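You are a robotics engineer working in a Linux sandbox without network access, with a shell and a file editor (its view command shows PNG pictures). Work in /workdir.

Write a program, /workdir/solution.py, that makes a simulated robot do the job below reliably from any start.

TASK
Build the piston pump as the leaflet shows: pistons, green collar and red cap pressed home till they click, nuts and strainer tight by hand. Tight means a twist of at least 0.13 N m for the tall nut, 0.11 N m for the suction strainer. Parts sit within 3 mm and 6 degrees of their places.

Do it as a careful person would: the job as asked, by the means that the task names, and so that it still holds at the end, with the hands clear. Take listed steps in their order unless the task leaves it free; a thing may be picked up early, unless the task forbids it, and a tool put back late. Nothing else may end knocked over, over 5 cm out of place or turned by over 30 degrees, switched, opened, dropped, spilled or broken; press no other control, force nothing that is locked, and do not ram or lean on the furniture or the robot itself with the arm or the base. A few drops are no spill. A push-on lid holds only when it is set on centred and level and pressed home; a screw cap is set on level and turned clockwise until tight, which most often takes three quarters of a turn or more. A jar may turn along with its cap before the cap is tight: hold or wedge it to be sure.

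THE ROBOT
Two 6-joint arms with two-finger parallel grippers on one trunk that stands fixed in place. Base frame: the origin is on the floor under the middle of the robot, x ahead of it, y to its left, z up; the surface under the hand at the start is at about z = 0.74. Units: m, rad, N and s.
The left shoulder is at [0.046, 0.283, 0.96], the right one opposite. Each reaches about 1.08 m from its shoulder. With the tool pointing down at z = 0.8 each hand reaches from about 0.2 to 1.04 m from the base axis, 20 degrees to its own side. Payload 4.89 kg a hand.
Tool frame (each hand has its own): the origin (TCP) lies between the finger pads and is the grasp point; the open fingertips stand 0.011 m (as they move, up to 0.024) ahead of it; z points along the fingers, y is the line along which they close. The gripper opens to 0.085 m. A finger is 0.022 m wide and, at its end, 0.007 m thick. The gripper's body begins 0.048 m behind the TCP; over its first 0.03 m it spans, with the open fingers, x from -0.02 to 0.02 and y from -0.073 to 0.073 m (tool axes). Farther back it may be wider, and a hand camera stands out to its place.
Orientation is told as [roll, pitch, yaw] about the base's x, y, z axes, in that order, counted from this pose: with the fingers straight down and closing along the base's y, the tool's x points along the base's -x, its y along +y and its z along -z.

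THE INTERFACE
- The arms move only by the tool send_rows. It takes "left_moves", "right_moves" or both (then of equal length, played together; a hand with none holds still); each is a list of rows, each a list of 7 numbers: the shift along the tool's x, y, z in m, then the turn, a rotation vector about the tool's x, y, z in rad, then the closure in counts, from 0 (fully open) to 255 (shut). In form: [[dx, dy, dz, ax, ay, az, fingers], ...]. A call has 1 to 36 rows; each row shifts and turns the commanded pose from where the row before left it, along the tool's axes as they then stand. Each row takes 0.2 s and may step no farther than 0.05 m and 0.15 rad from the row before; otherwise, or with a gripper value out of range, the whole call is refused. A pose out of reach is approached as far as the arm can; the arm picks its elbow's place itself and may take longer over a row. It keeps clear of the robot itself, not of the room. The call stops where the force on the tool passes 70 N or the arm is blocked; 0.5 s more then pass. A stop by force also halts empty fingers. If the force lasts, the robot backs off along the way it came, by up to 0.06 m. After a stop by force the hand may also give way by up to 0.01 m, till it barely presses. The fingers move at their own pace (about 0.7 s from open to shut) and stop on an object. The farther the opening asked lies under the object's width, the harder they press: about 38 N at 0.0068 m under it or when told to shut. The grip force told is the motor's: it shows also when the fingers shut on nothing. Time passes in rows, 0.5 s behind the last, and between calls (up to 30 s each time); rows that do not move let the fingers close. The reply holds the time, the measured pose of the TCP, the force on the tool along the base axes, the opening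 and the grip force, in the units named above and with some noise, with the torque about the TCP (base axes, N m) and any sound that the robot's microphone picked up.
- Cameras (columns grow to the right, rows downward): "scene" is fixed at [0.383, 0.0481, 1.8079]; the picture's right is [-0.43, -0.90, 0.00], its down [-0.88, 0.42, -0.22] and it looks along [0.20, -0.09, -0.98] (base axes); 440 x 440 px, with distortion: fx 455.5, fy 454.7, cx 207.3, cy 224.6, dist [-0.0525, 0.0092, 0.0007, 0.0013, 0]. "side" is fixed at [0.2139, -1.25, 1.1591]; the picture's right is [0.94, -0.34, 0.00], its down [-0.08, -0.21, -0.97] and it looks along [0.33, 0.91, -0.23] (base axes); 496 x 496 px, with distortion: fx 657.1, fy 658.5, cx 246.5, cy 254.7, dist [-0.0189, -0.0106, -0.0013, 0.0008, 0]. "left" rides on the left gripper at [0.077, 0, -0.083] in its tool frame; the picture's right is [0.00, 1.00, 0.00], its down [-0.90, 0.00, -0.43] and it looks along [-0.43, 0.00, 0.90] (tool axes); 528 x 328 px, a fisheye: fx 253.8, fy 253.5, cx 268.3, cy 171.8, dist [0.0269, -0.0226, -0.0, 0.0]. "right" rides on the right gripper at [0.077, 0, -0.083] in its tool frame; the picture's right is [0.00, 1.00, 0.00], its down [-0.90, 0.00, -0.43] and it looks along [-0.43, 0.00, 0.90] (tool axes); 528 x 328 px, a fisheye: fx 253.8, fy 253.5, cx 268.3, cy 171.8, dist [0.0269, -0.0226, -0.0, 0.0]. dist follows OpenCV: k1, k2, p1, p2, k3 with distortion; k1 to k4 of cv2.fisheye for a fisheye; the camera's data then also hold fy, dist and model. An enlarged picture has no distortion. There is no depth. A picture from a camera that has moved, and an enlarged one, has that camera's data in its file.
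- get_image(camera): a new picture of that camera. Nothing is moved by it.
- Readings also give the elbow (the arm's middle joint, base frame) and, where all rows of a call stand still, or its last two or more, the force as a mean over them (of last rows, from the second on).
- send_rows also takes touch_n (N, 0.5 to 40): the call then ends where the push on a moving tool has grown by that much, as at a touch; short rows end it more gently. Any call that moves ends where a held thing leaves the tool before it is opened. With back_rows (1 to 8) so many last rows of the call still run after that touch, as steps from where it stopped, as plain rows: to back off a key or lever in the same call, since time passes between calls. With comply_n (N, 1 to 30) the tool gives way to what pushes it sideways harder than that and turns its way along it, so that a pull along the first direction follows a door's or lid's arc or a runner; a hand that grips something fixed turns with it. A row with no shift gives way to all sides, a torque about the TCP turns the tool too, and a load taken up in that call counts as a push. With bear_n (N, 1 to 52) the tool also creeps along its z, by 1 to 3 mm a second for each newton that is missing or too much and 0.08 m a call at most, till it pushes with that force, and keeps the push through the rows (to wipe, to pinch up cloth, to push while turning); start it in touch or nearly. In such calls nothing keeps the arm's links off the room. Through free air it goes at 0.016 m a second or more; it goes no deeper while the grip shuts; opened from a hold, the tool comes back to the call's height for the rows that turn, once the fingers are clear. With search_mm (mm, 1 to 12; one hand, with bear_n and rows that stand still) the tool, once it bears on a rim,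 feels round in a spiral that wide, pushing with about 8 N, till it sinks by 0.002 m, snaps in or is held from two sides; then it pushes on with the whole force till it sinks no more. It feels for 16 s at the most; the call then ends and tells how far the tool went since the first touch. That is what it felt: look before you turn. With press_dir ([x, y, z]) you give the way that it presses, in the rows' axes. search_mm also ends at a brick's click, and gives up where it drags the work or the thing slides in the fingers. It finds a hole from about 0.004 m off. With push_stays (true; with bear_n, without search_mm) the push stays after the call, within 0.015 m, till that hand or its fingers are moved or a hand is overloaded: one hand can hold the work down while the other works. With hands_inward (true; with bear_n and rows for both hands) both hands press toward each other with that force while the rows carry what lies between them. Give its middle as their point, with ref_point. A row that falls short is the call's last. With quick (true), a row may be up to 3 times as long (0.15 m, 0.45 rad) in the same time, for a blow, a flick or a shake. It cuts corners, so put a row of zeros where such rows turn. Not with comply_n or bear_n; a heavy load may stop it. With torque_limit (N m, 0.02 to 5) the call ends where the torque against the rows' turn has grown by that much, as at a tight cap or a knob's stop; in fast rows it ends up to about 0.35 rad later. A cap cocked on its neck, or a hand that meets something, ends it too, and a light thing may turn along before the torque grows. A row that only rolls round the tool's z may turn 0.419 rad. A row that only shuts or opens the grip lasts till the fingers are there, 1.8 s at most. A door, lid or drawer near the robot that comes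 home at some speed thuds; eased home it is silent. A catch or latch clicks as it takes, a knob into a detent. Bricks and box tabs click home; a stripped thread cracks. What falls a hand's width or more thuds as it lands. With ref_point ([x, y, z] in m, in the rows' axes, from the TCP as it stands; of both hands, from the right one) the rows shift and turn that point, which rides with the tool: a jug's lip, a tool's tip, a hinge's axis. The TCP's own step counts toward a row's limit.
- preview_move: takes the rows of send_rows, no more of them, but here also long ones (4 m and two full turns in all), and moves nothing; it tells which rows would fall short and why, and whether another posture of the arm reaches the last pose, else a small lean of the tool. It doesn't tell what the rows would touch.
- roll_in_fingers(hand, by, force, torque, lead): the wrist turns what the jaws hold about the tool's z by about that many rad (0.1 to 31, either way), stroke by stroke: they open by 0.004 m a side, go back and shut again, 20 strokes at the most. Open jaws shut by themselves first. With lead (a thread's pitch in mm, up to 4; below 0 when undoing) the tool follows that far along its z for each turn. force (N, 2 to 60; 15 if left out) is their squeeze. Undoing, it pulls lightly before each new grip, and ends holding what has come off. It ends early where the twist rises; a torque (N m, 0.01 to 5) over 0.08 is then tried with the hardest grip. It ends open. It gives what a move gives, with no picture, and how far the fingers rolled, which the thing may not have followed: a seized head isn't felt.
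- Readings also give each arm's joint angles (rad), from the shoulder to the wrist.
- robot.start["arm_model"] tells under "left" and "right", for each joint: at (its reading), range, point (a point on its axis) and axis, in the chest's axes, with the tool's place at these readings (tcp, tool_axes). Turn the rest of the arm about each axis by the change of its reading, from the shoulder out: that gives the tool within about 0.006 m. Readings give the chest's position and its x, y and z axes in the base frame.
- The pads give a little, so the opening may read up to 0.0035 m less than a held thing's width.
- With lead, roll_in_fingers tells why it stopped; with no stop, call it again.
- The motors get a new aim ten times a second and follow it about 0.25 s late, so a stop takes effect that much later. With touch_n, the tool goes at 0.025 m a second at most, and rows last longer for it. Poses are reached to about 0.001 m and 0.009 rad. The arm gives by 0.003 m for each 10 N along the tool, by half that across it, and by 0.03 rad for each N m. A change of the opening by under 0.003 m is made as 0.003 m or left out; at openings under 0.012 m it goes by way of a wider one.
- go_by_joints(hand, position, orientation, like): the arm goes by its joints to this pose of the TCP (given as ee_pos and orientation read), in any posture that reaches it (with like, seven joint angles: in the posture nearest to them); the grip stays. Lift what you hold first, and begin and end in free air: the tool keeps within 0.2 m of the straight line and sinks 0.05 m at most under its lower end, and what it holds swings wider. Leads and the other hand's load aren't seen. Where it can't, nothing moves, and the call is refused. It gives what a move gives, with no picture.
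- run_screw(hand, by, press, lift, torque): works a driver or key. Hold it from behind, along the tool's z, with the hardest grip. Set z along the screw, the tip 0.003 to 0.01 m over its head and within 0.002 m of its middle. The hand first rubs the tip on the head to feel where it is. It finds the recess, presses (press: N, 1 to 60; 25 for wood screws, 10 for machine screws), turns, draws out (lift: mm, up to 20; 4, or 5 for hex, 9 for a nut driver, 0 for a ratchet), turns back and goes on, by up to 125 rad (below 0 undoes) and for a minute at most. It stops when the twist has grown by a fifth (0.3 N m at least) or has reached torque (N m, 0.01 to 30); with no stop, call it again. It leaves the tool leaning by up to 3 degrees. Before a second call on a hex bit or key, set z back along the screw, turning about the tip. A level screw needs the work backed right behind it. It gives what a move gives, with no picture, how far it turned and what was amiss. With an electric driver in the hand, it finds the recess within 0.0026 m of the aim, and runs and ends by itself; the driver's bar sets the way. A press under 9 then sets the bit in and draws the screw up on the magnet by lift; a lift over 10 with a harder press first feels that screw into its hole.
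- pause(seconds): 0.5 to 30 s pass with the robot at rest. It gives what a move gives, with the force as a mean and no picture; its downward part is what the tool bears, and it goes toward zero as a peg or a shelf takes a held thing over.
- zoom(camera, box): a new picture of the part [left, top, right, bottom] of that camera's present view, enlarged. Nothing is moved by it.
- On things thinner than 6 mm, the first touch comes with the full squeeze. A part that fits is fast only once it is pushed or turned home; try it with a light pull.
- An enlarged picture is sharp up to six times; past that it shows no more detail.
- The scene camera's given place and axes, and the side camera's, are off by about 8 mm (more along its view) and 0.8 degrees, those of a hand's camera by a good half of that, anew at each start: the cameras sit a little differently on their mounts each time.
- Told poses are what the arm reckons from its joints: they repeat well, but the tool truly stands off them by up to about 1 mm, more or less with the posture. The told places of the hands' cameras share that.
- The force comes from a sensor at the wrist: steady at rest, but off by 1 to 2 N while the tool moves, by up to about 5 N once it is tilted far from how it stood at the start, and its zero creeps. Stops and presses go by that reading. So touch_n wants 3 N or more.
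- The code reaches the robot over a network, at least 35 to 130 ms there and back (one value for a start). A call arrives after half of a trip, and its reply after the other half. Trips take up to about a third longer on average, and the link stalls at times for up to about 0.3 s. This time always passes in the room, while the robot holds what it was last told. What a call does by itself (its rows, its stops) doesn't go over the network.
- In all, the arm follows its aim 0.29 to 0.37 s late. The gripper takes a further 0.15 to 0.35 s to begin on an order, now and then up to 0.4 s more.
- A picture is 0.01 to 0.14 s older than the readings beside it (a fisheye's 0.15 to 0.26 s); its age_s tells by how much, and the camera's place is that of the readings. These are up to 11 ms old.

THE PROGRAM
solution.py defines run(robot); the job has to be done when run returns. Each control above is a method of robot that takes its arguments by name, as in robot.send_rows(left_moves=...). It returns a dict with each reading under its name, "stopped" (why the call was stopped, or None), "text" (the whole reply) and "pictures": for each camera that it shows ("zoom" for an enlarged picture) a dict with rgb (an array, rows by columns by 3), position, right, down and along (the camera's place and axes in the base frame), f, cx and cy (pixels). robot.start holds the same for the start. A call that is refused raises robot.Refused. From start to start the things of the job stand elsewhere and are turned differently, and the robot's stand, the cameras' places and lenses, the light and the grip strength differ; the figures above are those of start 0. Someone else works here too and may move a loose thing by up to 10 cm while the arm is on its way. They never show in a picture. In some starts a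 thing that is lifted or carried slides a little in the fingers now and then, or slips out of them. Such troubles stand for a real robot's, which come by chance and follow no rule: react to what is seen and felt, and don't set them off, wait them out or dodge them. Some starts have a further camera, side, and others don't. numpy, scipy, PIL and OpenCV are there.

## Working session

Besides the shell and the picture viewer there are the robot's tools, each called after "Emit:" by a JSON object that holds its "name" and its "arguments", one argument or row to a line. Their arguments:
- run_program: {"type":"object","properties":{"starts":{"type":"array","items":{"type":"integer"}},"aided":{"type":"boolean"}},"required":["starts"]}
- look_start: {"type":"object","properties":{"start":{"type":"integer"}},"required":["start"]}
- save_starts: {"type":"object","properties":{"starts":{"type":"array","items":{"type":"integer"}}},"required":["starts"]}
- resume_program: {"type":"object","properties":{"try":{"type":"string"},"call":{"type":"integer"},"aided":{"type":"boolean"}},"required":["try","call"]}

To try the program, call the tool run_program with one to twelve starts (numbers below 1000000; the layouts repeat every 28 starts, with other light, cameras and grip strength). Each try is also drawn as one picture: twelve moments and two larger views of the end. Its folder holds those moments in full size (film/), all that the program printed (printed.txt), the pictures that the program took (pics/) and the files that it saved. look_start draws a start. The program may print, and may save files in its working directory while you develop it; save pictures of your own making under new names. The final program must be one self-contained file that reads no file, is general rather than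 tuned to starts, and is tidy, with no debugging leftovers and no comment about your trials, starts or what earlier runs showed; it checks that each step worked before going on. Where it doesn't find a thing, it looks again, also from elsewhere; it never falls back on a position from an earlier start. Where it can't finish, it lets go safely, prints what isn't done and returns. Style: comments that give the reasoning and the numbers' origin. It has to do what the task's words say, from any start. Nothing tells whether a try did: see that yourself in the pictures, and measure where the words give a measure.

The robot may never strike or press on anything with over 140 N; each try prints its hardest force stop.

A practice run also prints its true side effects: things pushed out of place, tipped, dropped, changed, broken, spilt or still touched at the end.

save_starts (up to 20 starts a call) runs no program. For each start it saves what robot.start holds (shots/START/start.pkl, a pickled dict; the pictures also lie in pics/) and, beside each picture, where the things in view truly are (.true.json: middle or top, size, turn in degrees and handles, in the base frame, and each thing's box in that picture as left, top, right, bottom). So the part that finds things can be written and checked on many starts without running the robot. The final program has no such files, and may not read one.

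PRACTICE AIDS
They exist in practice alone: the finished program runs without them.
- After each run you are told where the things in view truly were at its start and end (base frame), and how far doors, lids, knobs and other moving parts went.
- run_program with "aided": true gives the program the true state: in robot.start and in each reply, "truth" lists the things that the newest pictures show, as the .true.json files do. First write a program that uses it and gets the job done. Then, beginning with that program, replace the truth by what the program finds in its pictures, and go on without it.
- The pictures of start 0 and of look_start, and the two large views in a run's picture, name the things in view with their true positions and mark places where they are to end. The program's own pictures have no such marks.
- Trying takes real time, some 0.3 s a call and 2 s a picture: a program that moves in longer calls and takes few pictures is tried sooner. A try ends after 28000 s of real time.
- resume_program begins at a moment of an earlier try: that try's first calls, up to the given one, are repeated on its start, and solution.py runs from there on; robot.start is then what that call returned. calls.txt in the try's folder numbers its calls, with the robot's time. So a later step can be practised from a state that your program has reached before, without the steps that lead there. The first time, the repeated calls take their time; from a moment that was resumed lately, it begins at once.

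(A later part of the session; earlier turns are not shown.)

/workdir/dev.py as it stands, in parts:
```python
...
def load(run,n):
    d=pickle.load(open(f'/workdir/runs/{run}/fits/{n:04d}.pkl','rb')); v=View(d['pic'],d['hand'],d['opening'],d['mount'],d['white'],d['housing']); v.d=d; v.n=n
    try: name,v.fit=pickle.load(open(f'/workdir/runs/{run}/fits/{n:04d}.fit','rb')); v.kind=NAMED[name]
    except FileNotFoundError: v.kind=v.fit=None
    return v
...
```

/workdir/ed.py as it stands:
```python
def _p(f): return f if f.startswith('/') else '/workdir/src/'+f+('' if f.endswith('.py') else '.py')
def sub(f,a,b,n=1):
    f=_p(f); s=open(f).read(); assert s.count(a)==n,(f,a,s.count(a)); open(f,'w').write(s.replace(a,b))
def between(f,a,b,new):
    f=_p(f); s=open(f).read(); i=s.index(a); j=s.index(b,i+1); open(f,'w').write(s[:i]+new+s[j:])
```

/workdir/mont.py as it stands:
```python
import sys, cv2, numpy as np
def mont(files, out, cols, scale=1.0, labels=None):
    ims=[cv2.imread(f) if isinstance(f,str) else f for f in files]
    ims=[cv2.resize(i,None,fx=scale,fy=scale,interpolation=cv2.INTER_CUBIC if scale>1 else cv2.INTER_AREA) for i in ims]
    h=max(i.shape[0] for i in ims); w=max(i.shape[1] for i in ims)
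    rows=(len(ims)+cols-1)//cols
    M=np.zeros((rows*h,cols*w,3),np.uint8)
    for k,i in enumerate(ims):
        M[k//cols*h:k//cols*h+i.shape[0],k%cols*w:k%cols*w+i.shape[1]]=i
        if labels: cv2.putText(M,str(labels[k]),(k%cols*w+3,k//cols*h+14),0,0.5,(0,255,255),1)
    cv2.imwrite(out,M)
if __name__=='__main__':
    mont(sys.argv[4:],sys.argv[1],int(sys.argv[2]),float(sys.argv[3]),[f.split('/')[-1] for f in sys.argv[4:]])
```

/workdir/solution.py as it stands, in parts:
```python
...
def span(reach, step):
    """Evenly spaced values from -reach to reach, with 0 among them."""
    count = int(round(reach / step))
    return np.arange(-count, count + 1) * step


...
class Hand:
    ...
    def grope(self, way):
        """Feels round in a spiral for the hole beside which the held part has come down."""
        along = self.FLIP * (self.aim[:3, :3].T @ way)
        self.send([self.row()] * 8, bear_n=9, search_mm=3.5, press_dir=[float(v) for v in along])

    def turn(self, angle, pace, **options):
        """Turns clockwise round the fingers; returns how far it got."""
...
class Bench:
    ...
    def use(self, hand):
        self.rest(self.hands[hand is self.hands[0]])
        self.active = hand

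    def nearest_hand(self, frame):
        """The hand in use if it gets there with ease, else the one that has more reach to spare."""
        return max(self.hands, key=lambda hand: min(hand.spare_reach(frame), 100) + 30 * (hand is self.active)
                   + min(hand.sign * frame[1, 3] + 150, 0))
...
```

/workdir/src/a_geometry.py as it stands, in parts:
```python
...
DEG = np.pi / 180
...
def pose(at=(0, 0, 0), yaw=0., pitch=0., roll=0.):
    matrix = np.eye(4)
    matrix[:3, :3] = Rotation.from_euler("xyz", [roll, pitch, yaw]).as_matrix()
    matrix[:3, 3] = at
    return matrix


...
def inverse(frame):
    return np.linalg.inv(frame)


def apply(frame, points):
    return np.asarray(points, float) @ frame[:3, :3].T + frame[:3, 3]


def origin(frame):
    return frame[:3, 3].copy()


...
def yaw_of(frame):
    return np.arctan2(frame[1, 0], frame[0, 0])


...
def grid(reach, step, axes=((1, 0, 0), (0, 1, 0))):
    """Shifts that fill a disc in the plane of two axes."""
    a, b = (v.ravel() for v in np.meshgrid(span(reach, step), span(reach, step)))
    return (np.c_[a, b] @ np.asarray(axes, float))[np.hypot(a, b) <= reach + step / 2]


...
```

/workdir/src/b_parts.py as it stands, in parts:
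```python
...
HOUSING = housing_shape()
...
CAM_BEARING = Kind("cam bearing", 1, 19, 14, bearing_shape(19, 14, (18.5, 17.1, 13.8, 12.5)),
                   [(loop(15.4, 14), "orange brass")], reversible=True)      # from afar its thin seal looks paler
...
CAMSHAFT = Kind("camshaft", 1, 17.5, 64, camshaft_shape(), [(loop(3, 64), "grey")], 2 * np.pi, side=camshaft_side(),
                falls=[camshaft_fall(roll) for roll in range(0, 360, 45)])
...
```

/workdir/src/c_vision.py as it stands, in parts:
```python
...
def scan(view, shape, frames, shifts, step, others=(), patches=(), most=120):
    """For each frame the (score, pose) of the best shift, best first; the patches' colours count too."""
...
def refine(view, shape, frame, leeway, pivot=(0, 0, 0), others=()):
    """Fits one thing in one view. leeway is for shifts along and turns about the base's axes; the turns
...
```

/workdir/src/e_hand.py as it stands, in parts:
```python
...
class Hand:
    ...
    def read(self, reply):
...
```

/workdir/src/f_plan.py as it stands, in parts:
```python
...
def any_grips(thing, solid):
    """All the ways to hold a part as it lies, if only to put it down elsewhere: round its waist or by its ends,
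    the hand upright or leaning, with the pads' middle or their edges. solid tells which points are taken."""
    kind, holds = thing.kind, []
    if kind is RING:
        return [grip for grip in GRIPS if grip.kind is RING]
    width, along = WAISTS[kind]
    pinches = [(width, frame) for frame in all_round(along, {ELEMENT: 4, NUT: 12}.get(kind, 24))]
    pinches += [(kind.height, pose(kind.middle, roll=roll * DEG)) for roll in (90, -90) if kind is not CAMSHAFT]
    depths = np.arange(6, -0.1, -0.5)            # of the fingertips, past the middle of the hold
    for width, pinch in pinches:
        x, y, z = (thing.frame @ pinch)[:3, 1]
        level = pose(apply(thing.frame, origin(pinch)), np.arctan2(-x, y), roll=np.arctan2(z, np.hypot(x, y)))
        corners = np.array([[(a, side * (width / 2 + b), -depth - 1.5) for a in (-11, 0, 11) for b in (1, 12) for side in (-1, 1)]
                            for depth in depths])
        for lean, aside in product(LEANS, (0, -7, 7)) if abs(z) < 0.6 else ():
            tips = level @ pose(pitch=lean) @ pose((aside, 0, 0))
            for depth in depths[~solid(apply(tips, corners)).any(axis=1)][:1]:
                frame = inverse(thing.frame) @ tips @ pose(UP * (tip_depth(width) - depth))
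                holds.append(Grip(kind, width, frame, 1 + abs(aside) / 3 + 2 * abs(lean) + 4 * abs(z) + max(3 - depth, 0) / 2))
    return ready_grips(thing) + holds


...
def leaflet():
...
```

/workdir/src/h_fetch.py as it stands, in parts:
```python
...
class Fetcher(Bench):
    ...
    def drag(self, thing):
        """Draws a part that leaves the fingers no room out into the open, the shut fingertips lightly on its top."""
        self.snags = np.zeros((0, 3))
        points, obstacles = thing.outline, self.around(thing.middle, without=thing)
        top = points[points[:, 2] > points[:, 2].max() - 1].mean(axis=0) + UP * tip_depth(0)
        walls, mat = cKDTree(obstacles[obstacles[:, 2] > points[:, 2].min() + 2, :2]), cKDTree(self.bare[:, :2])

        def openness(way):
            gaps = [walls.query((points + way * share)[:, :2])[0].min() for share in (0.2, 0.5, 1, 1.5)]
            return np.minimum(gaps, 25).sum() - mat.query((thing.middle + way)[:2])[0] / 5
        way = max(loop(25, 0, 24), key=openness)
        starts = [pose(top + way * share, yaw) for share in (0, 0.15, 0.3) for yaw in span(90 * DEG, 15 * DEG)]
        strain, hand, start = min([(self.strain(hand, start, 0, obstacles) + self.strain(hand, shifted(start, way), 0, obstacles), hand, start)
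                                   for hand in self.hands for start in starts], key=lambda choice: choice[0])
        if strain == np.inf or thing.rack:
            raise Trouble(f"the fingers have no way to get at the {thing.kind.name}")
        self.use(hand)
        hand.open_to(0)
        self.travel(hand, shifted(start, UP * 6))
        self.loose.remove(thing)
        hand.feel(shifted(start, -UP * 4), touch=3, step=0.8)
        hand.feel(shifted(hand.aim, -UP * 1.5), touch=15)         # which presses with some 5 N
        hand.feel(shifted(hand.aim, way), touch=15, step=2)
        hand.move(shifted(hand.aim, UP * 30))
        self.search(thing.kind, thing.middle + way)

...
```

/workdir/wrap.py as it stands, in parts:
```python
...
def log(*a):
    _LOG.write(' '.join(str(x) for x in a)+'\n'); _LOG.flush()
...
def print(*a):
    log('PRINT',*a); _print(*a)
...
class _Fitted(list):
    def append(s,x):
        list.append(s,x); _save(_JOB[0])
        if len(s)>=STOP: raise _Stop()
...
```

```bash
cd /workdir && cat > t46.py <<'EOF'
from dev import *
import sys
steps=leaflet()
for run in sys.argv[1:]:
    L=open(f'runs/{run}/log.txt').read().split('\n'); out=[]
    for i,l in enumerate(L):
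        if 'housing moved' in l:
            v=load(run,int(L[i-1].split()[0])); k=v.d['fitted']; H=v.housing
            if not 8<=k<=13: continue
            others=[(HOUSING,H)]+[(t.kind.shape,H@t.place) for t in steps[:k] if t.kind not in (CAMSHAFT,CAM_BEARING)]
            H=refine(v,HOUSING,H,[2,2,0,0,0,.02],others=others[1:])[1]
            sh=H@steps[7].place
            if k==8:
                r=scan(v,CAMSHAFT.shape,[sh@pose(yaw=a*DEG) for a in range(-40,41,2)],grid(.6,.3),.4,others); out.append(f'{k}: {yaw_of(inverse(sh)@r[0][1])/DEG:.0f}')
            else:
                s,f=refine(v,CAM_BEARING.shape,H@steps[8].place,[1,1,0,0,0,0],others=others+[(CAMSHAFT.shape,sh)]); d=apply(inverse(sh),origin(f))
                out.append(f'{k}: {np.arctan2(d[1],d[0])/DEG:.0f} r{np.hypot(*d[:2]):.1f}')
    print(run,' | '.join(out))
EOF
python3 t46.py 036_start38 035_start55 034_start34 034_start81 032_start65 031_start47 031_start52; grep -c search_mm runs/03[0-6]*/log.txt
```

```text
036_start38 8: 8 | 9: 5 r2.2 | 9: -0 r2.1 | 10: -1 r2.1 | 11: -2 r2.2 | 12: -3 r2.1 | 13: 1 r2.1
035_start55 8: -0 | 9: -5 r2.3 | 10: -1 r2.2 | 11: -2 r2.2 | 12: -1 r2.2 | 13: -2 r2.2
034_start34 8: 2 | 9: -16 r2.3 | 10: -10 r1.9 | 11: -12 r2.0 | 12: -12 r2.0 | 13: -13 r2.0
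034_start81 8: 4 | 9: -9 r1.9 | 9: -6 r2.4 | 9: -5 r2.3 | 9: -5 r2.2 | 9: -5 r2.1 | 10: -1 r2.3 | 11: -1 r2.3 | 12: -1 r2.3 | 13: -1 r2.4
032_start65 8: 10 | 9: -2 r1.9 | 10: 1 r2.1 | 11: 2 r2.1 | 12: 3 r2.1 | 13: 3 r2.1
031_start47 8: 12 | 9: -6 r2.3 | 10: 0 r2.2 | 11: 1 r2.2 | 12: -0 r2.2 | 13: 0 r2.2
031_start52 8: 14 | 9: 12 r1.6 | 10: 1 r1.8 | 11: 0 r1.8 | 12: 1 r1.8 | 13: 2 r1.8
runs/030_start40/log.txt:0
runs/030_start46/log.txt:1
runs/031_start47/log.txt:0
runs/031_start52/log.txt:0
runs/032_start53/log.txt:0
runs/032_start65/log.txt:3
runs/034_start34/log.txt:1
runs/034_start81/log.txt:0
runs/035_start51/log.txt:0
runs/035_start55/log.txt:0
runs/036_start35/log.txt:0
runs/036_start38/log.txt:1
```

```bash
cd /workdir && ls runs/036_start38 runs/036_start38/film | head -40; grep -l "turned" -r runs/036_start38 --include=*.txt --include=*.json | head
```

```text
runs/036_start38:
calls.txt
film
film.png
fits
leaflet.jpg
log.txt
pics
printed.txt
solution.py
state00.pkl
state01.pkl
state02.pkl
state03.pkl
state04.pkl
state05.pkl
state06.pkl
state07.pkl
state08.pkl
state09.pkl
state10.pkl
state11.pkl
state12.pkl
state13.pkl
state14.pkl
state15.pkl
state16.pkl
state17.pkl
state18.pkl
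state19.pkl

runs/036_start38/film:
00_0s.png
01_39s.png
02_91s.png
03_141s.png
04_226s.png
05_314s.png
06_484s.png
07_667s.png
```

```bash
cd /workdir && python3 - <<'EOF'
from ed import *
sub('e_hand','''press_dir=[float(v) for v in along])
''','''press_dir=[float(v) for v in along])
        self.aim, self.arrivals = self.pose, 0
''')
sub('g_cell','''        self.active = hand

''','''        self.active = hand
        if hand.housing is not None:             # the two arms' reckonings differ by up to 3 mm
            self.housing = hand.housing

''')
sub('f_plan','depths = np.arange(6, -0.1, -0.5) ','depths = np.arange(6, 1.9, -0.5)  ')
sub('h_fetch','for share in (0, 0.15, 0.3) for yaw in span(90 * DEG, 15 * DEG)]','for share in (0.1, 0.25) for yaw in span(90 * DEG, 15 * DEG)]')
EOF
grep -n "depths = " src/f_plan.py; printf 'def run(robot):\n    robot.pause(seconds=0.5)\n' > solution.py
```

```text
75:    depths = np.arange(6, 1.9, -0.5)             # of the fingertips, past the middle of the hold
```

Emit:
{"name": "resume_program", "arguments": {
  "try": "036_start38",
  "call": 319
}}

```text
start 38: the program ran to its end; ended at 528 s after 1 calls; force stops 0; side effects: none; picture: runs/039_start38/film.png
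truly, at the start (base frame, m): main bearing middle [0.47, -0.24, 0.746], turned -1.0 degrees; camshaft middle [0.701, -0.318, 0.772], turned 70.0 degrees; cam bearing middle [0.421, -0.144, 0.747], turned -141.0 degrees; pump element middle [0.51, -0.102, 0.753], turned 149.0 degrees; transfer tube middle [0.715, -0.254, 0.755], turned 113.0 degrees; pump element middle [0.577, -0.08, 0.753], turned -151.0 degrees; transfer tube middle [0.628, -0.052, 0.755], turned 67.0 degrees; pump element middle [0.636, 0.027, 0.753], turned 172.0 degrees; transfer tube middle [0.622, -0.349, 0.755], turned 177.0 degrees; collector ring middle [0.609, -0.662, 0.755], turned -28.0 degrees; sprung piston middle [0.685, 0.066, 0.758], turned -90.0 degrees; tall nut middle [0.643, -0.422, 0.762], turned -104.0 degrees; sprung piston middle [0.685, 0.02, 0.758], turned -90.0 degrees; tall nut middle [0.57, -0.441, 0.762], turned -102.0 degrees; sprung piston middle [0.685, -0.026, 0.758], turned -90.0 degrees; tall nut middle [0.552, -0.478, 0.77], turned -93.0 degrees
truly, at the end (base frame, m): main bearing middle [0.585, -0.216, 0.773], turned -3.0 degrees; camshaft middle [0.585, -0.218, 0.789], turned -92.0 degrees; cam bearing middle [0.585, -0.218, 0.788], turned -154.0 degrees; pump element middle [0.559, -0.26, 0.787], turned 54.0 degrees; transfer tube middle [0.715, -0.254, 0.755], turned 113.0 degrees; pump element middle [0.636, -0.216, 0.787], turned 170.0 degrees; transfer tube middle [0.628, -0.052, 0.755], turned 67.0 degrees; pump element middle [0.559, -0.171, 0.787], turned -44.0 degrees; transfer tube middle [0.622, -0.349, 0.755], turned 177.0 degrees; collector ring middle [0.609, -0.662, 0.755], turned -28.0 degrees; sprung piston middle [0.566, -0.247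, 0.788], turned 150.0 degrees; tall nut middle [0.643, -0.422, 0.762], turned -104.0 degrees; sprung piston middle [0.567, -0.184, 0.788], turned 30.0 degrees; tall nut middle [0.57, -0.441, 0.762], turned -102.0 degrees; sprung piston middle [0.621, -0.216, 0.788], turned -90.0 degrees; tall nut middle [0.552, -0.478, 0.77], turned -93.0 degrees
```

```bash
cd /workdir && wc -l src/*.py && ls runs | tail -8 && cat build.py
```

```text
   211 src/a_geometry.py
   244 src/b_parts.py
   184 src/c_vision.py
   257 src/d_finding.py
   211 src/e_hand.py
   119 src/f_plan.py
   285 src/g_cell.py
   153 src/h_fetch.py
   266 src/i_job.py
  1930 total
034_start81
035_start51
035_start55
036_start35
036_start38
037_start35
038_start35
039_start38
#!/usr/bin/env python3
"""build.py final | build.py STOP [run_dir checkpoint] [+extra.py]"""
import sys,glob,pickle,base64,zlib
src=''.join(open(f).read() for f in sorted(glob.glob('/workdir/src/[a-z]_*.py')))
args=[a for a in sys.argv[1:] if not a.startswith('+')]; extra=''.join(open(a[1:]).read() for a in sys.argv[1:] if a.startswith('+'))
if args[0]!='final':
    state=None
    if len(args)>1:
        raw=open(f'/workdir/runs/{args[1]}/state{int(args[2]):02d}.pkl','rb').read()
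        state=base64.b64encode(zlib.compress(raw)).decode()
        print('resume',args[1],'call',pickle.loads(raw)['n'])
    stub=pickle.load(open('/workdir/shots/0/start.pkl','rb')); stub['pictures']={k:{**v,'rgb':v['rgb']*0} for k,v in stub['pictures'].items() if k in('left','right')}
    src+=f'\nSTUB={base64.b64encode(zlib.compress(pickle.dumps(stub))).decode() if state else None!r}\n'
    src+=f'\nSTOP={int(args[0])}\nSTATE={state!r}\n'+open('/workdir/wrap.py').read()+extra
compile(src,'solution.py','exec'); open('/workdir/solution.py','w').write(src)
```

```bash
cd /workdir && cat src/i_job.py
```

```text
# ------------------------------------------------------------------------------------ the assembly

class Job(Fetcher):
    PITCH = 1.5 / (2 * np.pi)                    # of the threads, in mm a radian
    STROKE = 300 * DEG                           # five flats of a nut, and within the wrist's range
    SEATED = 0.3                                 # N m: more than a part takes while it still turns

    def __init__(self, robot):
        super().__init__(robot)
        # Besides a step that fails and a call that is refused: a fit that breaks down on a poor picture.
        self.mishaps = Trouble, robot.Refused, ValueError, cv2.error
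        self.steps = leaflet()
        self.screwed = {}                        # for each step on a thread: hand, grip, flats' yaw, turn so far

    # ---- putting in

    def measure(self, hand):
        """Looks whether the part still sits in the fingers as it was picked, and corrects the grip if not."""
        grip, kind = hand.load, hand.load.kind
        view = hand.look(apply(hand.pose @ inverse(grip.frame), kind.middle), max(2.6 * kind.radius, 1.4 * kind.height, 50) + 12)
        held = slid(view, kind, inverse(grip.frame))
        if held is not None:
            grip.frame = inverse(held)

    def insert(self, hand, step):
        """Carries the part to its guide and slides it in. Returns how far it stayed short of its place."""
        way = hand.housing[:3, :3] @ step.way
        # The cam bearing has to pass over the shaft's end before it gets to the cam.
        start = -way * (step.entry + 3 + 26 * (step.kind is CAM_BEARING))
        self.travel(hand, shifted(self.placing(hand, step, hand.load), start + UP * (25 if step.kind is PISTON else 5)))
        for _ in range(3):
            if step.kind is not PISTON:          # of which the fingers show too little
                self.measure(hand)
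            goal = self.placing(hand, step, hand.load)
            hand.settle(shifted(goal, start))
            proud = hand.feel(shifted(goal, -way * step.drop), touch=7) + step.drop
            if step.torque and proud < step.entry and self.start_thread(hand, step):
                return proud
            if not step.torque and abs(proud - step.entry) < 2.5:
                hand.grope(way)
                proud = (origin(goal) - origin(hand.pose)) @ way
            if not step.torque and proud < step.entry - 2.5:
                return proud
            hand.move(shifted(goal, start))
        raise Trouble(f"the {step.kind.name} does not go into its place")

    def tamp(self, hand, step, proud, force):
        """Pushes a part home with the fingertips, for friction alone bears less than a click takes. Returns
        how far they then feel it short of its place."""
        place, way = hand.housing @ step.place, hand.housing[:3, :3] @ step.way
        if step.kind is PISTON:                  # with the side of the shut fingers, leaning clear of the studs
            home = place @ pose(pitch=-90 * DEG) @ pose((-9.5, 0, -5), 0, -5 * DEG) @ pose(UP * tip_depth(0))
        else:                                    # the tips touch 1 mm before their measured depth
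            home = pose(apply(place, UP * (step.top + tip_depth(step.straddle) + 1)), yaw_of(hand.aim) * (step.kind is not RING))
        before = shifted(home, -way * (max(proud, 0) + 4))
        hand.move(shifted(before, UP * 18 * (step.kind is PISTON)))
        hand.open_to(step.straddle)
        if step.kind is PISTON and hand.feel(before, step=3) > 3:
            raise Trouble("the fingers found no room behind the piston")
        beyond = 3 + force / 2                   # the arm gives by up to half a millimetre a newton
        proud = hand.feel(shifted(home, way * beyond), touch=force) - beyond
        hand.move(before)
        return proud

    def seat(self, hand, step, proud):
        """It is home if it is felt at its depth, and, where it is to click, has been heard to."""
        for harder in (0, 8):
            proud = self.tamp(hand, step, proud, step.force + harder)
            if -4.5 < proud < 2 and (not step.click or "snap" in hand.sounds or harder):
                return
        raise Trouble(f"the {step.kind.name} is {proud:.0f} mm short of its place")

    # ---- screwing on

    def start_thread(self, hand, step):
        """Gives the part a first stroke about its own axis, lightly pressed on. Returns whether it then
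        stands a light pull."""
        axis, first = hand.housing @ step.place, shifted(hand.aim, -UP * 1.2)
        turns = np.linspace(0, self.STROKE - 12 * DEG, 7)[1:]
        before = hand.twist(hand.pose)
        hand.send([row for turn in turns for row in
                   hand.rows_to(axis @ pose(-UP * self.PITCH * turn, -turn) @ inverse(axis) @ first, 2)], torque_limit=0.15)
        turned = before - hand.twist(hand.pose)
        if hand.feel(shifted(hand.aim, UP * 7), touch=6) < 3:
            return False
        low = hand.pose[2, 3] - axis[2, 3] + self.PITCH * turned
        self.screwed[step] = Thread(hand, hand.load, yaw_of(hand.pose), low, turned)
        hand.load = None
        return True

    def wound_back(self, step):
        """The pose in which the hand takes the part by its flats with the wrist wound far back."""
        thread = self.screwed[step]
        hand = thread.hand
        frame = pose(apply(hand.housing @ step.place, UP * (thread.height - self.PITCH * thread.turned)), thread.yaw)
        return frame @ pose(yaw=(hand.WOUND - hand.twist(frame)) // (60 * DEG) * 60 * DEG)

    def stroke(self, step, angle, pace, **options):
        thread = self.screwed[step]
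        turned = thread.hand.turn(min(angle, thread.hand.twist(thread.hand.aim) + thread.hand.WOUND), pace, **options)
        thread.turned, thread.yaw = thread.turned + turned, yaw_of(thread.hand.pose)
        return turned

    def regrip(self, step, opening):
        """Opens, winds back, and closes to this opening."""
        thread = self.screwed[step]
        hand, goal = thread.hand, self.wound_back(step)
        hand.send(hand.finger_rows(thread.grip.width + 9) + hand.spin_rows(hand.twist(goal) - hand.twist(hand.aim))
                  + hand.rows_to(goal, 5) + [hand.row()] + hand.finger_rows(opening))

    def run_down(self, step):
        """Spins the part down with a light grip, to just short of its seat: the ring rests on three tubes
        between the studs, and would tip under one nut that is down before the others."""
        thread, stalls = self.screwed[step], 0
        while thread.turned < step.run - 1.8 and stalls < 3:
            self.regrip(step, thread.grip.width - 3)
            stalls += self.stroke(step, min(self.STROKE, step.run - 1.5 - thread.turned), 0.41, torque_limit=0.15) < 0.7
        if thread.turned < step.run - 7:
            thread.hand.unscrew()
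            thread.hand.load = self.screwed.pop(step).grip
            raise Trouble(f"the {step.kind.name} binds on its thread")
        self.leave(step)

    def leave(self, step):
        thread = self.screwed[step]
        thread.hand.load = thread.grip
        thread.hand.let_go()

    def tighten(self, step):
        """Turns the part with the hardest grip till it stops at its seat. Returns how far it went.
        Over the last 30 degrees the twist builds up to about 0.2 N m; at the seat it jumps."""
        thread = self.screwed[step]
        hand, before = thread.hand, thread.turned
        self.use(hand)
        hand.open_to(thread.grip.width + 9)
        self.travel(hand, shifted(self.wound_back(step), UP * thread.grip.rise()))
        if hand.feel(self.wound_back(step), step=3) > 1.5:
            raise Trouble(f"the fingers met something on their way to the {step.kind.name}")
        slack = hand.torque
        hand.open_to(0)
        for _ in range(12):
            for _ in range(20):                  # in small steps, since the reading is steady only at rest
                self.stroke(step, 2 * DEG, 1)
                # A nut that stands still may pry a weak grip open first. The sensor is good to 0.04 N m.
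                pried = hand.opening > thread.grip.width + 1.2
                if hand.torque - slack > (step.torque + 0.08 if pried else self.SEATED):
                    self.leave(step)
                    return thread.turned - before
                if hand.torque - slack < 0.1 and thread.turned - before > 0.1:
                    break
            if hand.twist(hand.aim) < 0.5 - hand.WOUND:
                self.regrip(step, 0)
            self.stroke(step, 2, 0.03, torque_limit=0.1)
        self.leave(step)
        raise Trouble(f"the {step.kind.name} does not get tight")

    def tighten_all(self, steps):
        """In rounds, since the ring rocks: till none of them turns any more."""
        for _ in range(5):
            if max([self.tighten(step) for step in steps]) < 0.2 or len(steps) == 1:
                return
        raise Trouble(f"the {steps[0].kind.name}s do not stay tight")

    # ---- the steps, and what to do when one goes wrong

    def fit(self, step):
        if step not in self.screwed:
            hand = self.fetch(step)
            hand.sounds = ""
            proud = self.insert(hand, step)
            if not step.torque:
                hand.let_go()
                return self.seat(hand, step, proud)
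            self.run_down(step)
        alike = [other for other in self.screwed if other.kind is step.kind]
        if len(alike) == step.kind.count:
            self.tighten_all(alike[::-1])

    def clear_hand(self):
        """Backs the hand in use out of where it is, and puts down what it may still hold."""
        hand = self.active
        grip, hand.load = hand.load, None
        if grip:
            hand.send([hand.row()] * 3)          # empty fingers now shut
            hand.load = Grip(grip.kind, hand.opening, grip.frame) if hand.opening > 3 else None
        if hand.clear is not None and length(origin(hand.clear) - origin(hand.pose)) < 70:
            hand.move(hand.clear)
        if hand.load:
            for rest in self.rests_for(hand, hand.load, origin(hand.pose)):
                return self.put_down(hand, rest)

    def on_its_guide(self, hand, step):
        """How far a part that has been left in its place is seen short of it; None if it is not there."""
        view = self.oversee(hand)
        kind, place, way = step.kind, hand.housing @ step.place, hand.housing[:3, :3] @ step.way
        others = self.solids(hand.housing)
        turns = np.arange(0, kind.period, 6 * DEG) if step.yaw is not None and kind.period else [0]
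        shifts = np.vstack([grid(1, 0.5) - way * proud for proud in np.arange(-2, step.entry + 1)])
        results = scan(view, kind.look(place).shape, [place @ pose(yaw=turn) for turn in turns], shifts, 0.6, others)
        found = weightiest(fits_of(view, kind, results[:2], [0.3, 0.3, 2, 0.02, 0.02, 0.05], others))
        return (origin(place) - origin(found.frame)) @ way if found and found.quality > LIKELY else None

    def recover(self, step):
        """Takes stock after a mishap. Returns whether the step could be finished as things were left."""
        hand, where = self.active, origin(self.active.pose)
        self.clear_hand()
        if step in self.screwed or step.kind not in self.missing():
            return False
        if length((where - origin(self.housing))[:2]) < 90 and not step.torque:
            proud = self.on_its_guide(hand, step)
            if proud is not None:
                self.travel(hand, pose(apply(hand.housing @ step.place, UP * step.top) + UP * (proud + 40), yaw_of(hand.housing @ step.place)))
                self.seat(hand, step, proud)
                return True
        self.search(step.kind, where)
        return False

    def persist(self, action, mend):
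        for attempt in range(7):
            try:
                return attempt and mend() or action()
            except self.mishaps as trouble:
                print(f"Attempt {attempt + 1}: {trouble}.")
                last = trouble
        raise Hopeless(str(last))

    def review(self):
        """Notes where the pump now stands and what it looks like."""
        self.oversee(self.active)
        self.album[0, 0] = self.overlook((0, 0), self.active)

    def steps_left(self):
        return [step for step in self.steps if step not in self.fitted]

    def build(self):
        self.persist(self.calibrate, self.clear_hand)
        self.persist(self.take_stock, self.clear_hand)
        for step in self.steps_left():
            self.persist(lambda: self.fit(step), lambda: self.recover(step))
            self.fitted.append(step)
            self.persist(self.review, self.clear_hand)

    def finish(self):
        self.clear_hand()
        for hand in sorted(self.hands, key=lambda hand: hand is not self.active):
            self.rest(hand)


class Thread:
    """A part on its thread: the hand and grip that turn it, the yaw of its flats, how high over its place
    the hand held it when it caught, and how far it has been turned since."""

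    def __init__(self, hand, grip, yaw, height, turned):
        self.hand, self.grip, self.yaw, self.height, self.turned = hand, grip, yaw, height, turned


def run(robot):
    job = Job(robot)
    for part in (job.build, job.finish):
        try:
            part()
        except (Hopeless, *job.mishaps) as trouble:
            print(f"Given up: {trouble}.")
    left = [step.kind.name for step in job.steps_left()]
    print("Not done: " + ", ".join(left) + "." if left else "The pump is built.")
```

```bash
cd /workdir && cat src/e_hand.py src/f_plan.py
```

```text
# ------------------------------------------------------------------------------------ the hands
# A hand's axes: origin at the TCP, z up the fingers, y along their closing, the camera behind (at -x).

class Trouble(Exception):
    """A step did not work; it may on another attempt."""


class Hopeless(Exception):
    """Another attempt would only repeat this one."""


class Hand:
    FLIP = np.array([-1, 1, -1])                 # from the hand's axes to the tool's
    CAMERA = (-77, 0, 83)
    # The arm, from robot.start["arm_model"]: upper arm and forearm together, then the wrist's offsets.
    ARM, ASIDE, OUTWARD, WRIST = 817., 134., 100., 242.
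    WOUND = 160 * DEG                            # the last joint has 175 degrees each way

    def __init__(self, robot, side):
        self.robot, self.side, self.sign = robot, side, 1 if side == "left" else -1
        self.offset, self.sounds = np.zeros(3), ""
        # The told places of TCP and camera disagree by a fixed shift of about 1 mm. Everything is found
        # with the camera, so the TCP's readings are brought into line with it.
        picture = self.read(robot.start)["pictures"][side]
        self.offset = origin(camera_of(picture)) - apply(self.pose, self.CAMERA)
        self.read(robot.start)
        self.aim, self.closure = self.pose, 0    # what the robot was last told; its rows count from there
        self.arrivals = 0                        # how many free moves have confirmed that aim
        self.clear = None                        # where the last free move ended, if it did: a place to back out to
        self.balked = []                         # the goals of the free moves that did not get there
        self.load = None                         # the Grip, while it holds a part
        chest = np.array(robot.start["chest position"])
        self.base = (chest + robot.start["arm_model"][side]["point"][0]) * 1000
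        self.lens = inverse(self.pose) @ camera_of(picture)
        self.fisheye = picture["f"], np.array([picture["cx"], picture["cy"]]), np.array(picture["rgb"].shape[1::-1])
        # The calibration: the camera's true place, the colour of grey, the housing as this arm reckons.
        self.mount_error, self.white, self.housing = np.eye(4), np.ones(3), None

    def read(self, reply):
        roll, pitch, yaw = reply[self.side + "_orientation"]
        self.pose = pose(np.array(reply[self.side + "_ee_pos"]) * 1000 + self.offset, yaw, pitch, roll)
        self.opening = reply[self.side + "_grip_width"] * 1000
        self.force = length(reply[self.side + "_wrist_force"])
        self.torque = reply[self.side + "_wrist_torque"][2]       # against a clockwise turn
        self.sounds += reply.get("heard") or ""
        return reply

    # ---- what the arm can do

    def posture(self, frame):
        """The reach that the arm has to spare at this pose, and the angle of its last joint."""
        wrist = apply(frame, UP * self.WRIST) - self.base
        aside = np.arcsin(min(self.ASIDE / length(wrist[:2]), 1))
        ahead = polar(1, np.arctan2(wrist[1], wrist[0]) + self.sign * aside)
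        outward = np.cross(np.cross(UP, ahead), frame[:3, 2])
        end = wrist - self.OUTWARD * outward / length(outward)
        return self.ARM - np.hypot(end @ ahead, end[2]), np.arctan2(-outward @ frame[:3, 1], outward @ frame[:3, 0])

    def spare_reach(self, frame):
        return self.posture(frame)[0]

    def twist(self, frame):
        return self.posture(frame)[1]

    def cramped(self, frame):
        """Whether the wrist would meet the arm's own shoulder, which it does within 155 mm, or the other arm."""
        wrist = apply(frame, UP * self.WRIST)
        near = min(self.ARM - self.spare_reach(frame), length((wrist - self.base)[:2]) - 20)
        return near < 165 or (wrist[0] < 330 and self.sign * wrist[1] < -170)

    def has_balked(self, frame):
        """Whether the arm has failed to get to a pose much like this one."""
        return any(length(origin(frame) - origin(goal)) < 40 and np.abs(frame - goal)[:3, :3].max() < 0.3 for goal in self.balked)

    def within_reach(self, frame, spare=15):
        """The pose, drawn towards the arm's base or away from the trunk as far as need be."""
        inward = (self.base - origin(frame)) * [1, 1, 0]
        for _ in range(200):
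            if self.spare_reach(frame) < spare:
                frame = shifted(frame, inward * 5 / length(inward))
            elif self.cramped(frame):
                frame = shifted(frame, (5, 0, 0))
            else:
                break
        return frame

    # ---- rows

    def row(self, move=np.eye(4)):
        turn = Rotation.from_matrix(move[:3, :3]).as_rotvec()
        return [*map(float, np.r_[self.FLIP * origin(move) / 1000, self.FLIP * turn]), self.closure]

    def rows_to(self, goal, step, eased=False):
        """Rows from the aim to the goal, turning the way round that the wrist allows."""
        start, end = (np.r_[origin(frame), Rotation.from_matrix(frame[:3, :3]).as_euler("xyz")[::-1]]
                      for frame in (self.aim, goal))
        change = end - start
        change[3] += 2 * np.pi * round((self.twist(goal) - self.twist(self.aim) - change[3]) / (2 * np.pi))
        count = max(length(change[:3]) / step, np.abs(change[3:]).sum() / 0.145, 0.5)
        shares = np.linspace(0, 1, int(np.ceil(count * (1.5 if eased else 1))) + 1)
        if eased:                                # starts and ends gently, at 1.5 times the mean speed midway
            shares = shares ** 2 * (3 - 2 * shares)
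        frames = [pose(now[:3], *now[3:]) for now in start + shares[:, None] * change]
        self.aim = goal
        return [self.row(inverse(a) @ b) for a, b in zip(frames, frames[1:])]

    def spin_rows(self, angle, pace=0.41):
        """Rows that only roll round the fingers, by at most pace each."""
        count = int(np.ceil(abs(angle) / pace))
        self.aim = self.aim @ pose(yaw=angle)
        return [self.row(pose(yaw=angle / max(count, 1)))] * count

    def finger_rows(self, opening):
        closure = int(np.clip(round((85 - opening) / 0.3333), 0, 255))       # 255 counts span the 85 mm
        changed, self.closure = closure != self.closure, closure
        return [self.row()] * changed

    def send(self, rows, **options):
        """Plays the rows; returns why they were stopped, or None."""
        for first in range(0, len(rows), 36):
            reply = self.read(self.robot.send_rows(**{self.side + "_moves": rows[first:first + 36]}, **options))
            if reply["stopped"]:
                self.aim, self.arrivals = self.pose, 0
            # The pads give by up to 3.5 mm; a nut may be caught across its corners.
            if self.load and ("left the tool" in (reply["stopped"] or "") or not -4.5 < self.opening - self.load.width < 3.2):
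                self.aim, self.arrivals = self.pose, 0
                raise Trouble(f"the {self.load.kind.name} is not in the fingers as it should be")
            if reply["stopped"]:
                return reply["stopped"]
        return None

    # ---- moves

    def move(self, *goals):
        """Through free air."""
        self.clear = None
        stopped = self.send([row for goal in goals for row in self.rows_to(goal, 45, eased=True)])
        if "left the tool" in (stopped or ""):   # said also of empty fingers that had touched a part from both sides
            return self.move(*goals)
        miss = inverse(self.aim) @ self.pose
        if stopped or length(origin(miss)) > 10:
            self.aim, self.arrivals = self.pose, 0
            self.balked.append(goals[-1])
            raise Trouble(f"the {self.side} arm did not get where it was sent: {stopped or 'out of reach'}")
        # After a contact the robot's aim is not known exactly. The arm arrives within 1 mm of it, by
        # chance on either side, so the mean of the arrivals since then tells it.
        self.arrivals = min(self.arrivals + 1, 5)
        self.aim = self.aim @ nudge(np.r_[origin(miss), Rotation.from_matrix(miss[:3, :3]).as_rotvec()] / self.arrivals)
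        self.clear = goals[-1]

    def settle(self, goal):
        """Moves there, and asks once more if it stays off by more than the joints' steps or a touch explain."""
        for _ in range(3):
            self.move(goal)
            if length(origin(self.pose) - origin(goal)) < 0.9 or self.force > 7:
                return
            self.arrivals = min(self.arrivals, 1)

    def feel(self, goal, touch=5., step=1.5):
        """Goes slowly till the goal or a touch; returns how far it stayed short."""
        way = origin(goal) - origin(self.aim)
        self.send(self.rows_to(goal, step), touch_n=touch)
        return float((origin(goal) - origin(self.pose)) @ way / max(length(way), 1e-6))

    def grope(self, way):
        """Feels round in a spiral for the hole beside which the held part has come down."""
        along = self.FLIP * (self.aim[:3, :3].T @ way)
        self.send([self.row()] * 8, bear_n=9, search_mm=3.5, press_dir=[float(v) for v in along])
        self.aim, self.arrivals = self.pose, 0

    def turn(self, angle, pace, **options):
        """Turns clockwise round the fingers; returns how far it got."""
        before = self.twist(self.pose)
        self.send(self.spin_rows(-angle, pace), **options)
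        return before - self.twist(self.pose)

    def unscrew(self):
        """Ends holding what has come off."""
        self.read(self.robot.roll_in_fingers(hand=self.side, by=-31, lead=-1.5, force=30))
        self.aim, self.arrivals, self.closure = self.pose, 0, 255

    def open_to(self, opening):
        self.send(self.finger_rows(opening))

    def let_go(self):
        """Opens just enough to free the load, and draws the fingers back along themselves."""
        grip, self.load = self.load, None
        self.open_to(grip.width + 7)
        self.move(self.aim @ pose(UP * grip.rise()))

    # ---- the camera

    def view(self, box):
        self.read(self.robot.pause(seconds=0.5))                  # a picture is up to 0.26 s old
        picture = self.robot.zoom(camera=self.side, box=[int(round(v)) for v in box])["pictures"]["zoom"]
        return View(picture, self.pose, self.opening, self.mount_error, self.white, self.housing)

    def look(self, point, size):
        """An enlarged picture that spans size mm about the point."""
        f, centre, pixels = self.fisheye
        x, y, z = apply(inverse(self.pose @ self.lens @ self.mount_error), point)
        middle = centre + f * np.arctan2(np.hypot(x, y), z) * np.array([x, y]) / max(np.hypot(x, y), 1e-6)
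        half = np.clip(f * np.arctan(size / 2 / length([x, y, z])), 44, 150)       # 44: six times enlarged
        middle = np.clip(middle, half, pixels - half)
        return self.view([*(middle - half), *(middle + half)])

    def facing(self, point, distance, yaw, slant=25.5 * DEG):
        """The pose in which the camera looks at the point, so much off the vertical."""
        frame = pose(yaw=yaw, pitch=25.5 * DEG - slant)
        return self.within_reach(shifted(frame, point - apply(frame @ self.lens, UP * distance)))

# ------------------------------------------------------------------------------------- the plan

class Grip:
    """A hold on a part: across this width, the hand at this pose in the part's axes. The less sure it is, the
    more fault counts against it, like so many mm less room."""

    def __init__(self, kind, width, frame, fault=0.):
        self.kind, self.width, self.frame, self.fault = kind, width, frame, fault

    def rise(self):
        """How far the hand has to draw back for the fingertips to clear the part by 6 mm."""
        return apply(inverse(self.frame), self.kind.shape.points)[:, 2].max() + tip_depth(self.width) + 6

    def attitude(self):
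        """The part's pose over the origin when the hand leans so as to set it down squarely, as near to its
        first rest as may be."""
        kind, held = self.kind, inverse(self.frame)
        x, _, z = held[:3, 2 if abs(held[1, 2]) < 0.7 else 0]
        leans = np.arange(-4, 5) * 90 * DEG - np.arctan2(x, z)
        frames = [pose(pitch=lean) @ held for lean in sorted(leans, key=abs) if -36 * DEG < lean < 78 * DEG]
        frame = min(frames, key=lambda frame: round(kind.quarter_turns(frame)))
        high = kind.height / 2 if abs(frame[2, 2]) > 0.7 else kind.radius
        return shifted(frame, UP * high - apply(frame, kind.middle))


def grips(kind, width, tips):
    """Holds across this width, with the fingertips at each of these poses on the part."""
    return [Grip(kind, width, frame @ pose(UP * tip_depth(width))) for frame in tips]


def all_round(low, count=24):
    return [pose(UP * low, k * 2 * np.pi / count) for k in range(count)]


# The holds in which a part can go to its place: as low on it as the fingers have room there.
GRIPS = [
    *grips(MAIN_BEARING, 42, all_round(5)),
    # Across its width the fingers keep 6 mm outward of its middle, to pass the stud at 192 degrees.
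    *grips(ELEMENT, 30, [pose((6, 0, 12), turn) for turn in (0, np.pi)]),
    *grips(ELEMENT, 31.8, [pose((0, 0, 12), turn) for turn in (90 * DEG, -90 * DEG)]),
    # By head and spring, the pads 3 mm short of the spring's end. The hand leans back to pass the studs,
    # and may lean aside to pass a tall neighbour.
    *grips(PISTON, 14, [pose(pitch=-90 * DEG) @ pose(roll=roll) @ pose((-2, 0, -5), 0, -14 * DEG) for roll in span(12 * DEG, 12 * DEG)]),
    *grips(CAMSHAFT, 14, all_round(46)),
    *grips(CAM_BEARING, 38, all_round(8)),
    *grips(COLLAR, 33, all_round(2.8)),
    *grips(TUBE, 15, all_round(11)),
    # The ring is too wide for the hand: one finger goes into its hole, midway between two stud holes.
    *grips(RING, 41.3, [pose(polar(45.3, angle, 2.5), angle + side * 90 * DEG)
                        for angle in (np.array([[0], [126], [246]]) + span(20, 20)).ravel() * DEG for side in (-1, 1)]),
    *grips(NUT, 17, all_round(4, 6)),
    *grips(CAP, 20, all_round(4)),
    *grips(STRAINER, 33.4, all_round(21)),
]
# Where a part is taken if it cannot go straight to its place: its width there, and how far from its foot.
WAISTS = {MAIN_BEARING: (42, 6), ELEMENT: (30, 13), PISTON: (14, 7), CAMSHAFT: (14, 52), CAM_BEARING: (38, 7), COLLAR: (33, 4),
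          TUBE: (15, 15), NUT: (17.5, 6), CAP: (20, 8), STRAINER: (33.4, 20)}
LEANS = np.array([0, -28, 25]) * DEG             # from leaning back so far, the hand can lean over by a quarter turn


def ready_grips(thing):
    return [grip for grip in GRIPS if grip.kind is thing.kind and not thing.askew]


def any_grips(thing, solid):
    """All the ways to hold a part as it lies, if only to put it down elsewhere: round its waist or by its ends,
    the hand upright or leaning, with the pads' middle or their edges. solid tells which points are taken."""
    kind, holds = thing.kind, []
    if kind is RING:
        return [grip for grip in GRIPS if grip.kind is RING]
    width, along = WAISTS[kind]
    pinches = [(width, frame) for frame in all_round(along, {ELEMENT: 4, NUT: 12}.get(kind, 24))]
    pinches += [(kind.height, pose(kind.middle, roll=roll * DEG)) for roll in (90, -90) if kind is not CAMSHAFT]
    depths = np.arange(6, 1.9, -0.5)             # of the fingertips, past the middle of the hold
    for width, pinch in pinches:
        x, y, z = (thing.frame @ pinch)[:3, 1]
        level = pose(apply(thing.frame, origin(pinch)), np.arctan2(-x, y), roll=np.arctan2(z, np.hypot(x, y)))
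        corners = np.array([[(a, side * (width / 2 + b), -depth - 1.5) for a in (-11, 0, 11) for b in (1, 12) for side in (-1, 1)]
                            for depth in depths])
        for lean, aside in product(LEANS, (0, -7, 7)) if abs(z) < 0.6 else ():
            tips = level @ pose(pitch=lean) @ pose((aside, 0, 0))
            for depth in depths[~solid(apply(tips, corners)).any(axis=1)][:1]:
                frame = inverse(thing.frame) @ tips @ pose(UP * (tip_depth(width) - depth))
                holds.append(Grip(kind, width, frame, 1 + abs(aside) / 3 + 2 * abs(lean) + 4 * abs(z) + max(3 - depth, 0) / 2))
    return ready_grips(thing) + holds


class Step:
    """A part and its place on the housing, and how it gets there.
    entry: it first meets its guide so far before that place.
    yaw: the hand's there, for a part that may sit turned any way.
    drop: it is let go so far before its place, where the fingers have no room to go on.
    force: the fingertips then push it home with this, opened by straddle and bearing top over its foot.
    click: whether that makes a sound.
    torque: it is screwed on instead, to this twist at least; run is the turn that takes it to its seat."""

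    def __init__(self, kind, place, entry, yaw=None, drop=0., force=10., straddle=0., top=None, click=False, torque=0., run=0.):
        self.kind, self.place, self.entry, self.yaw, self.drop = kind, place, entry, yaw, drop
        self.force, self.straddle, self.top, self.click = force, straddle, top or kind.height, click
        self.torque, self.run = torque, run
        self.way = place[:3, 2] * (1 if kind is PISTON else -1)


def leaflet():
    elements = [pose(yaw=angle) @ pose((DOWEL_CIRCLE - DOWELS_AT, 0, DECK)) for angle in ELEMENT_ANGLES]
    shaft = pose((0, 0, SEAT + 12 - 22), -90 * DEG)               # its flange rests on the main bearing
    ring = pose((0, 0, DECK + 26 + 14))                           # it rests on the tubes' shoulders
    return [Step(MAIN_BEARING, pose((0, 0, SEAT)), DECK - SEAT, 0, drop=3.7, straddle=22),
            *[Step(ELEMENT, element, 16) for element in elements],
            *[Step(PISTON, element @ pose(BORE - [12, 0, 0], pitch=90 * DEG), 14, force=25, click=True) for element in elements],
            Step(CAMSHAFT, shaft, 22),
            Step(CAM_BEARING, shaft @ pose((THROW, 0, 24)), 14, 0, drop=8.5, straddle=27),
            Step(COLLAR, shaft @ pose((0, 0, 38)), 26, 0, drop=2, force=30, straddle=20, click=True),
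            *[Step(TUBE, element @ pose(PORT - 8 * UP), 8, 0, force=20) for element in elements],
            Step(RING, ring, STUD_TOP - ring[2, 3], force=30, straddle=62, top=12),
            *[Step(NUT, ring @ pose(polar(STUD_CIRCLE, angle, 12)), 13, torque=0.13, run=39) for angle in STUD_ANGLES],
            Step(CAP, ring @ pose((*OUTLET[:2], 18.5)), 10.6, 0, force=25, click=True),
            Step(STRAINER, ring @ pose((*NIPPLE[:2], 12)), 9, torque=0.11, run=20)]
```

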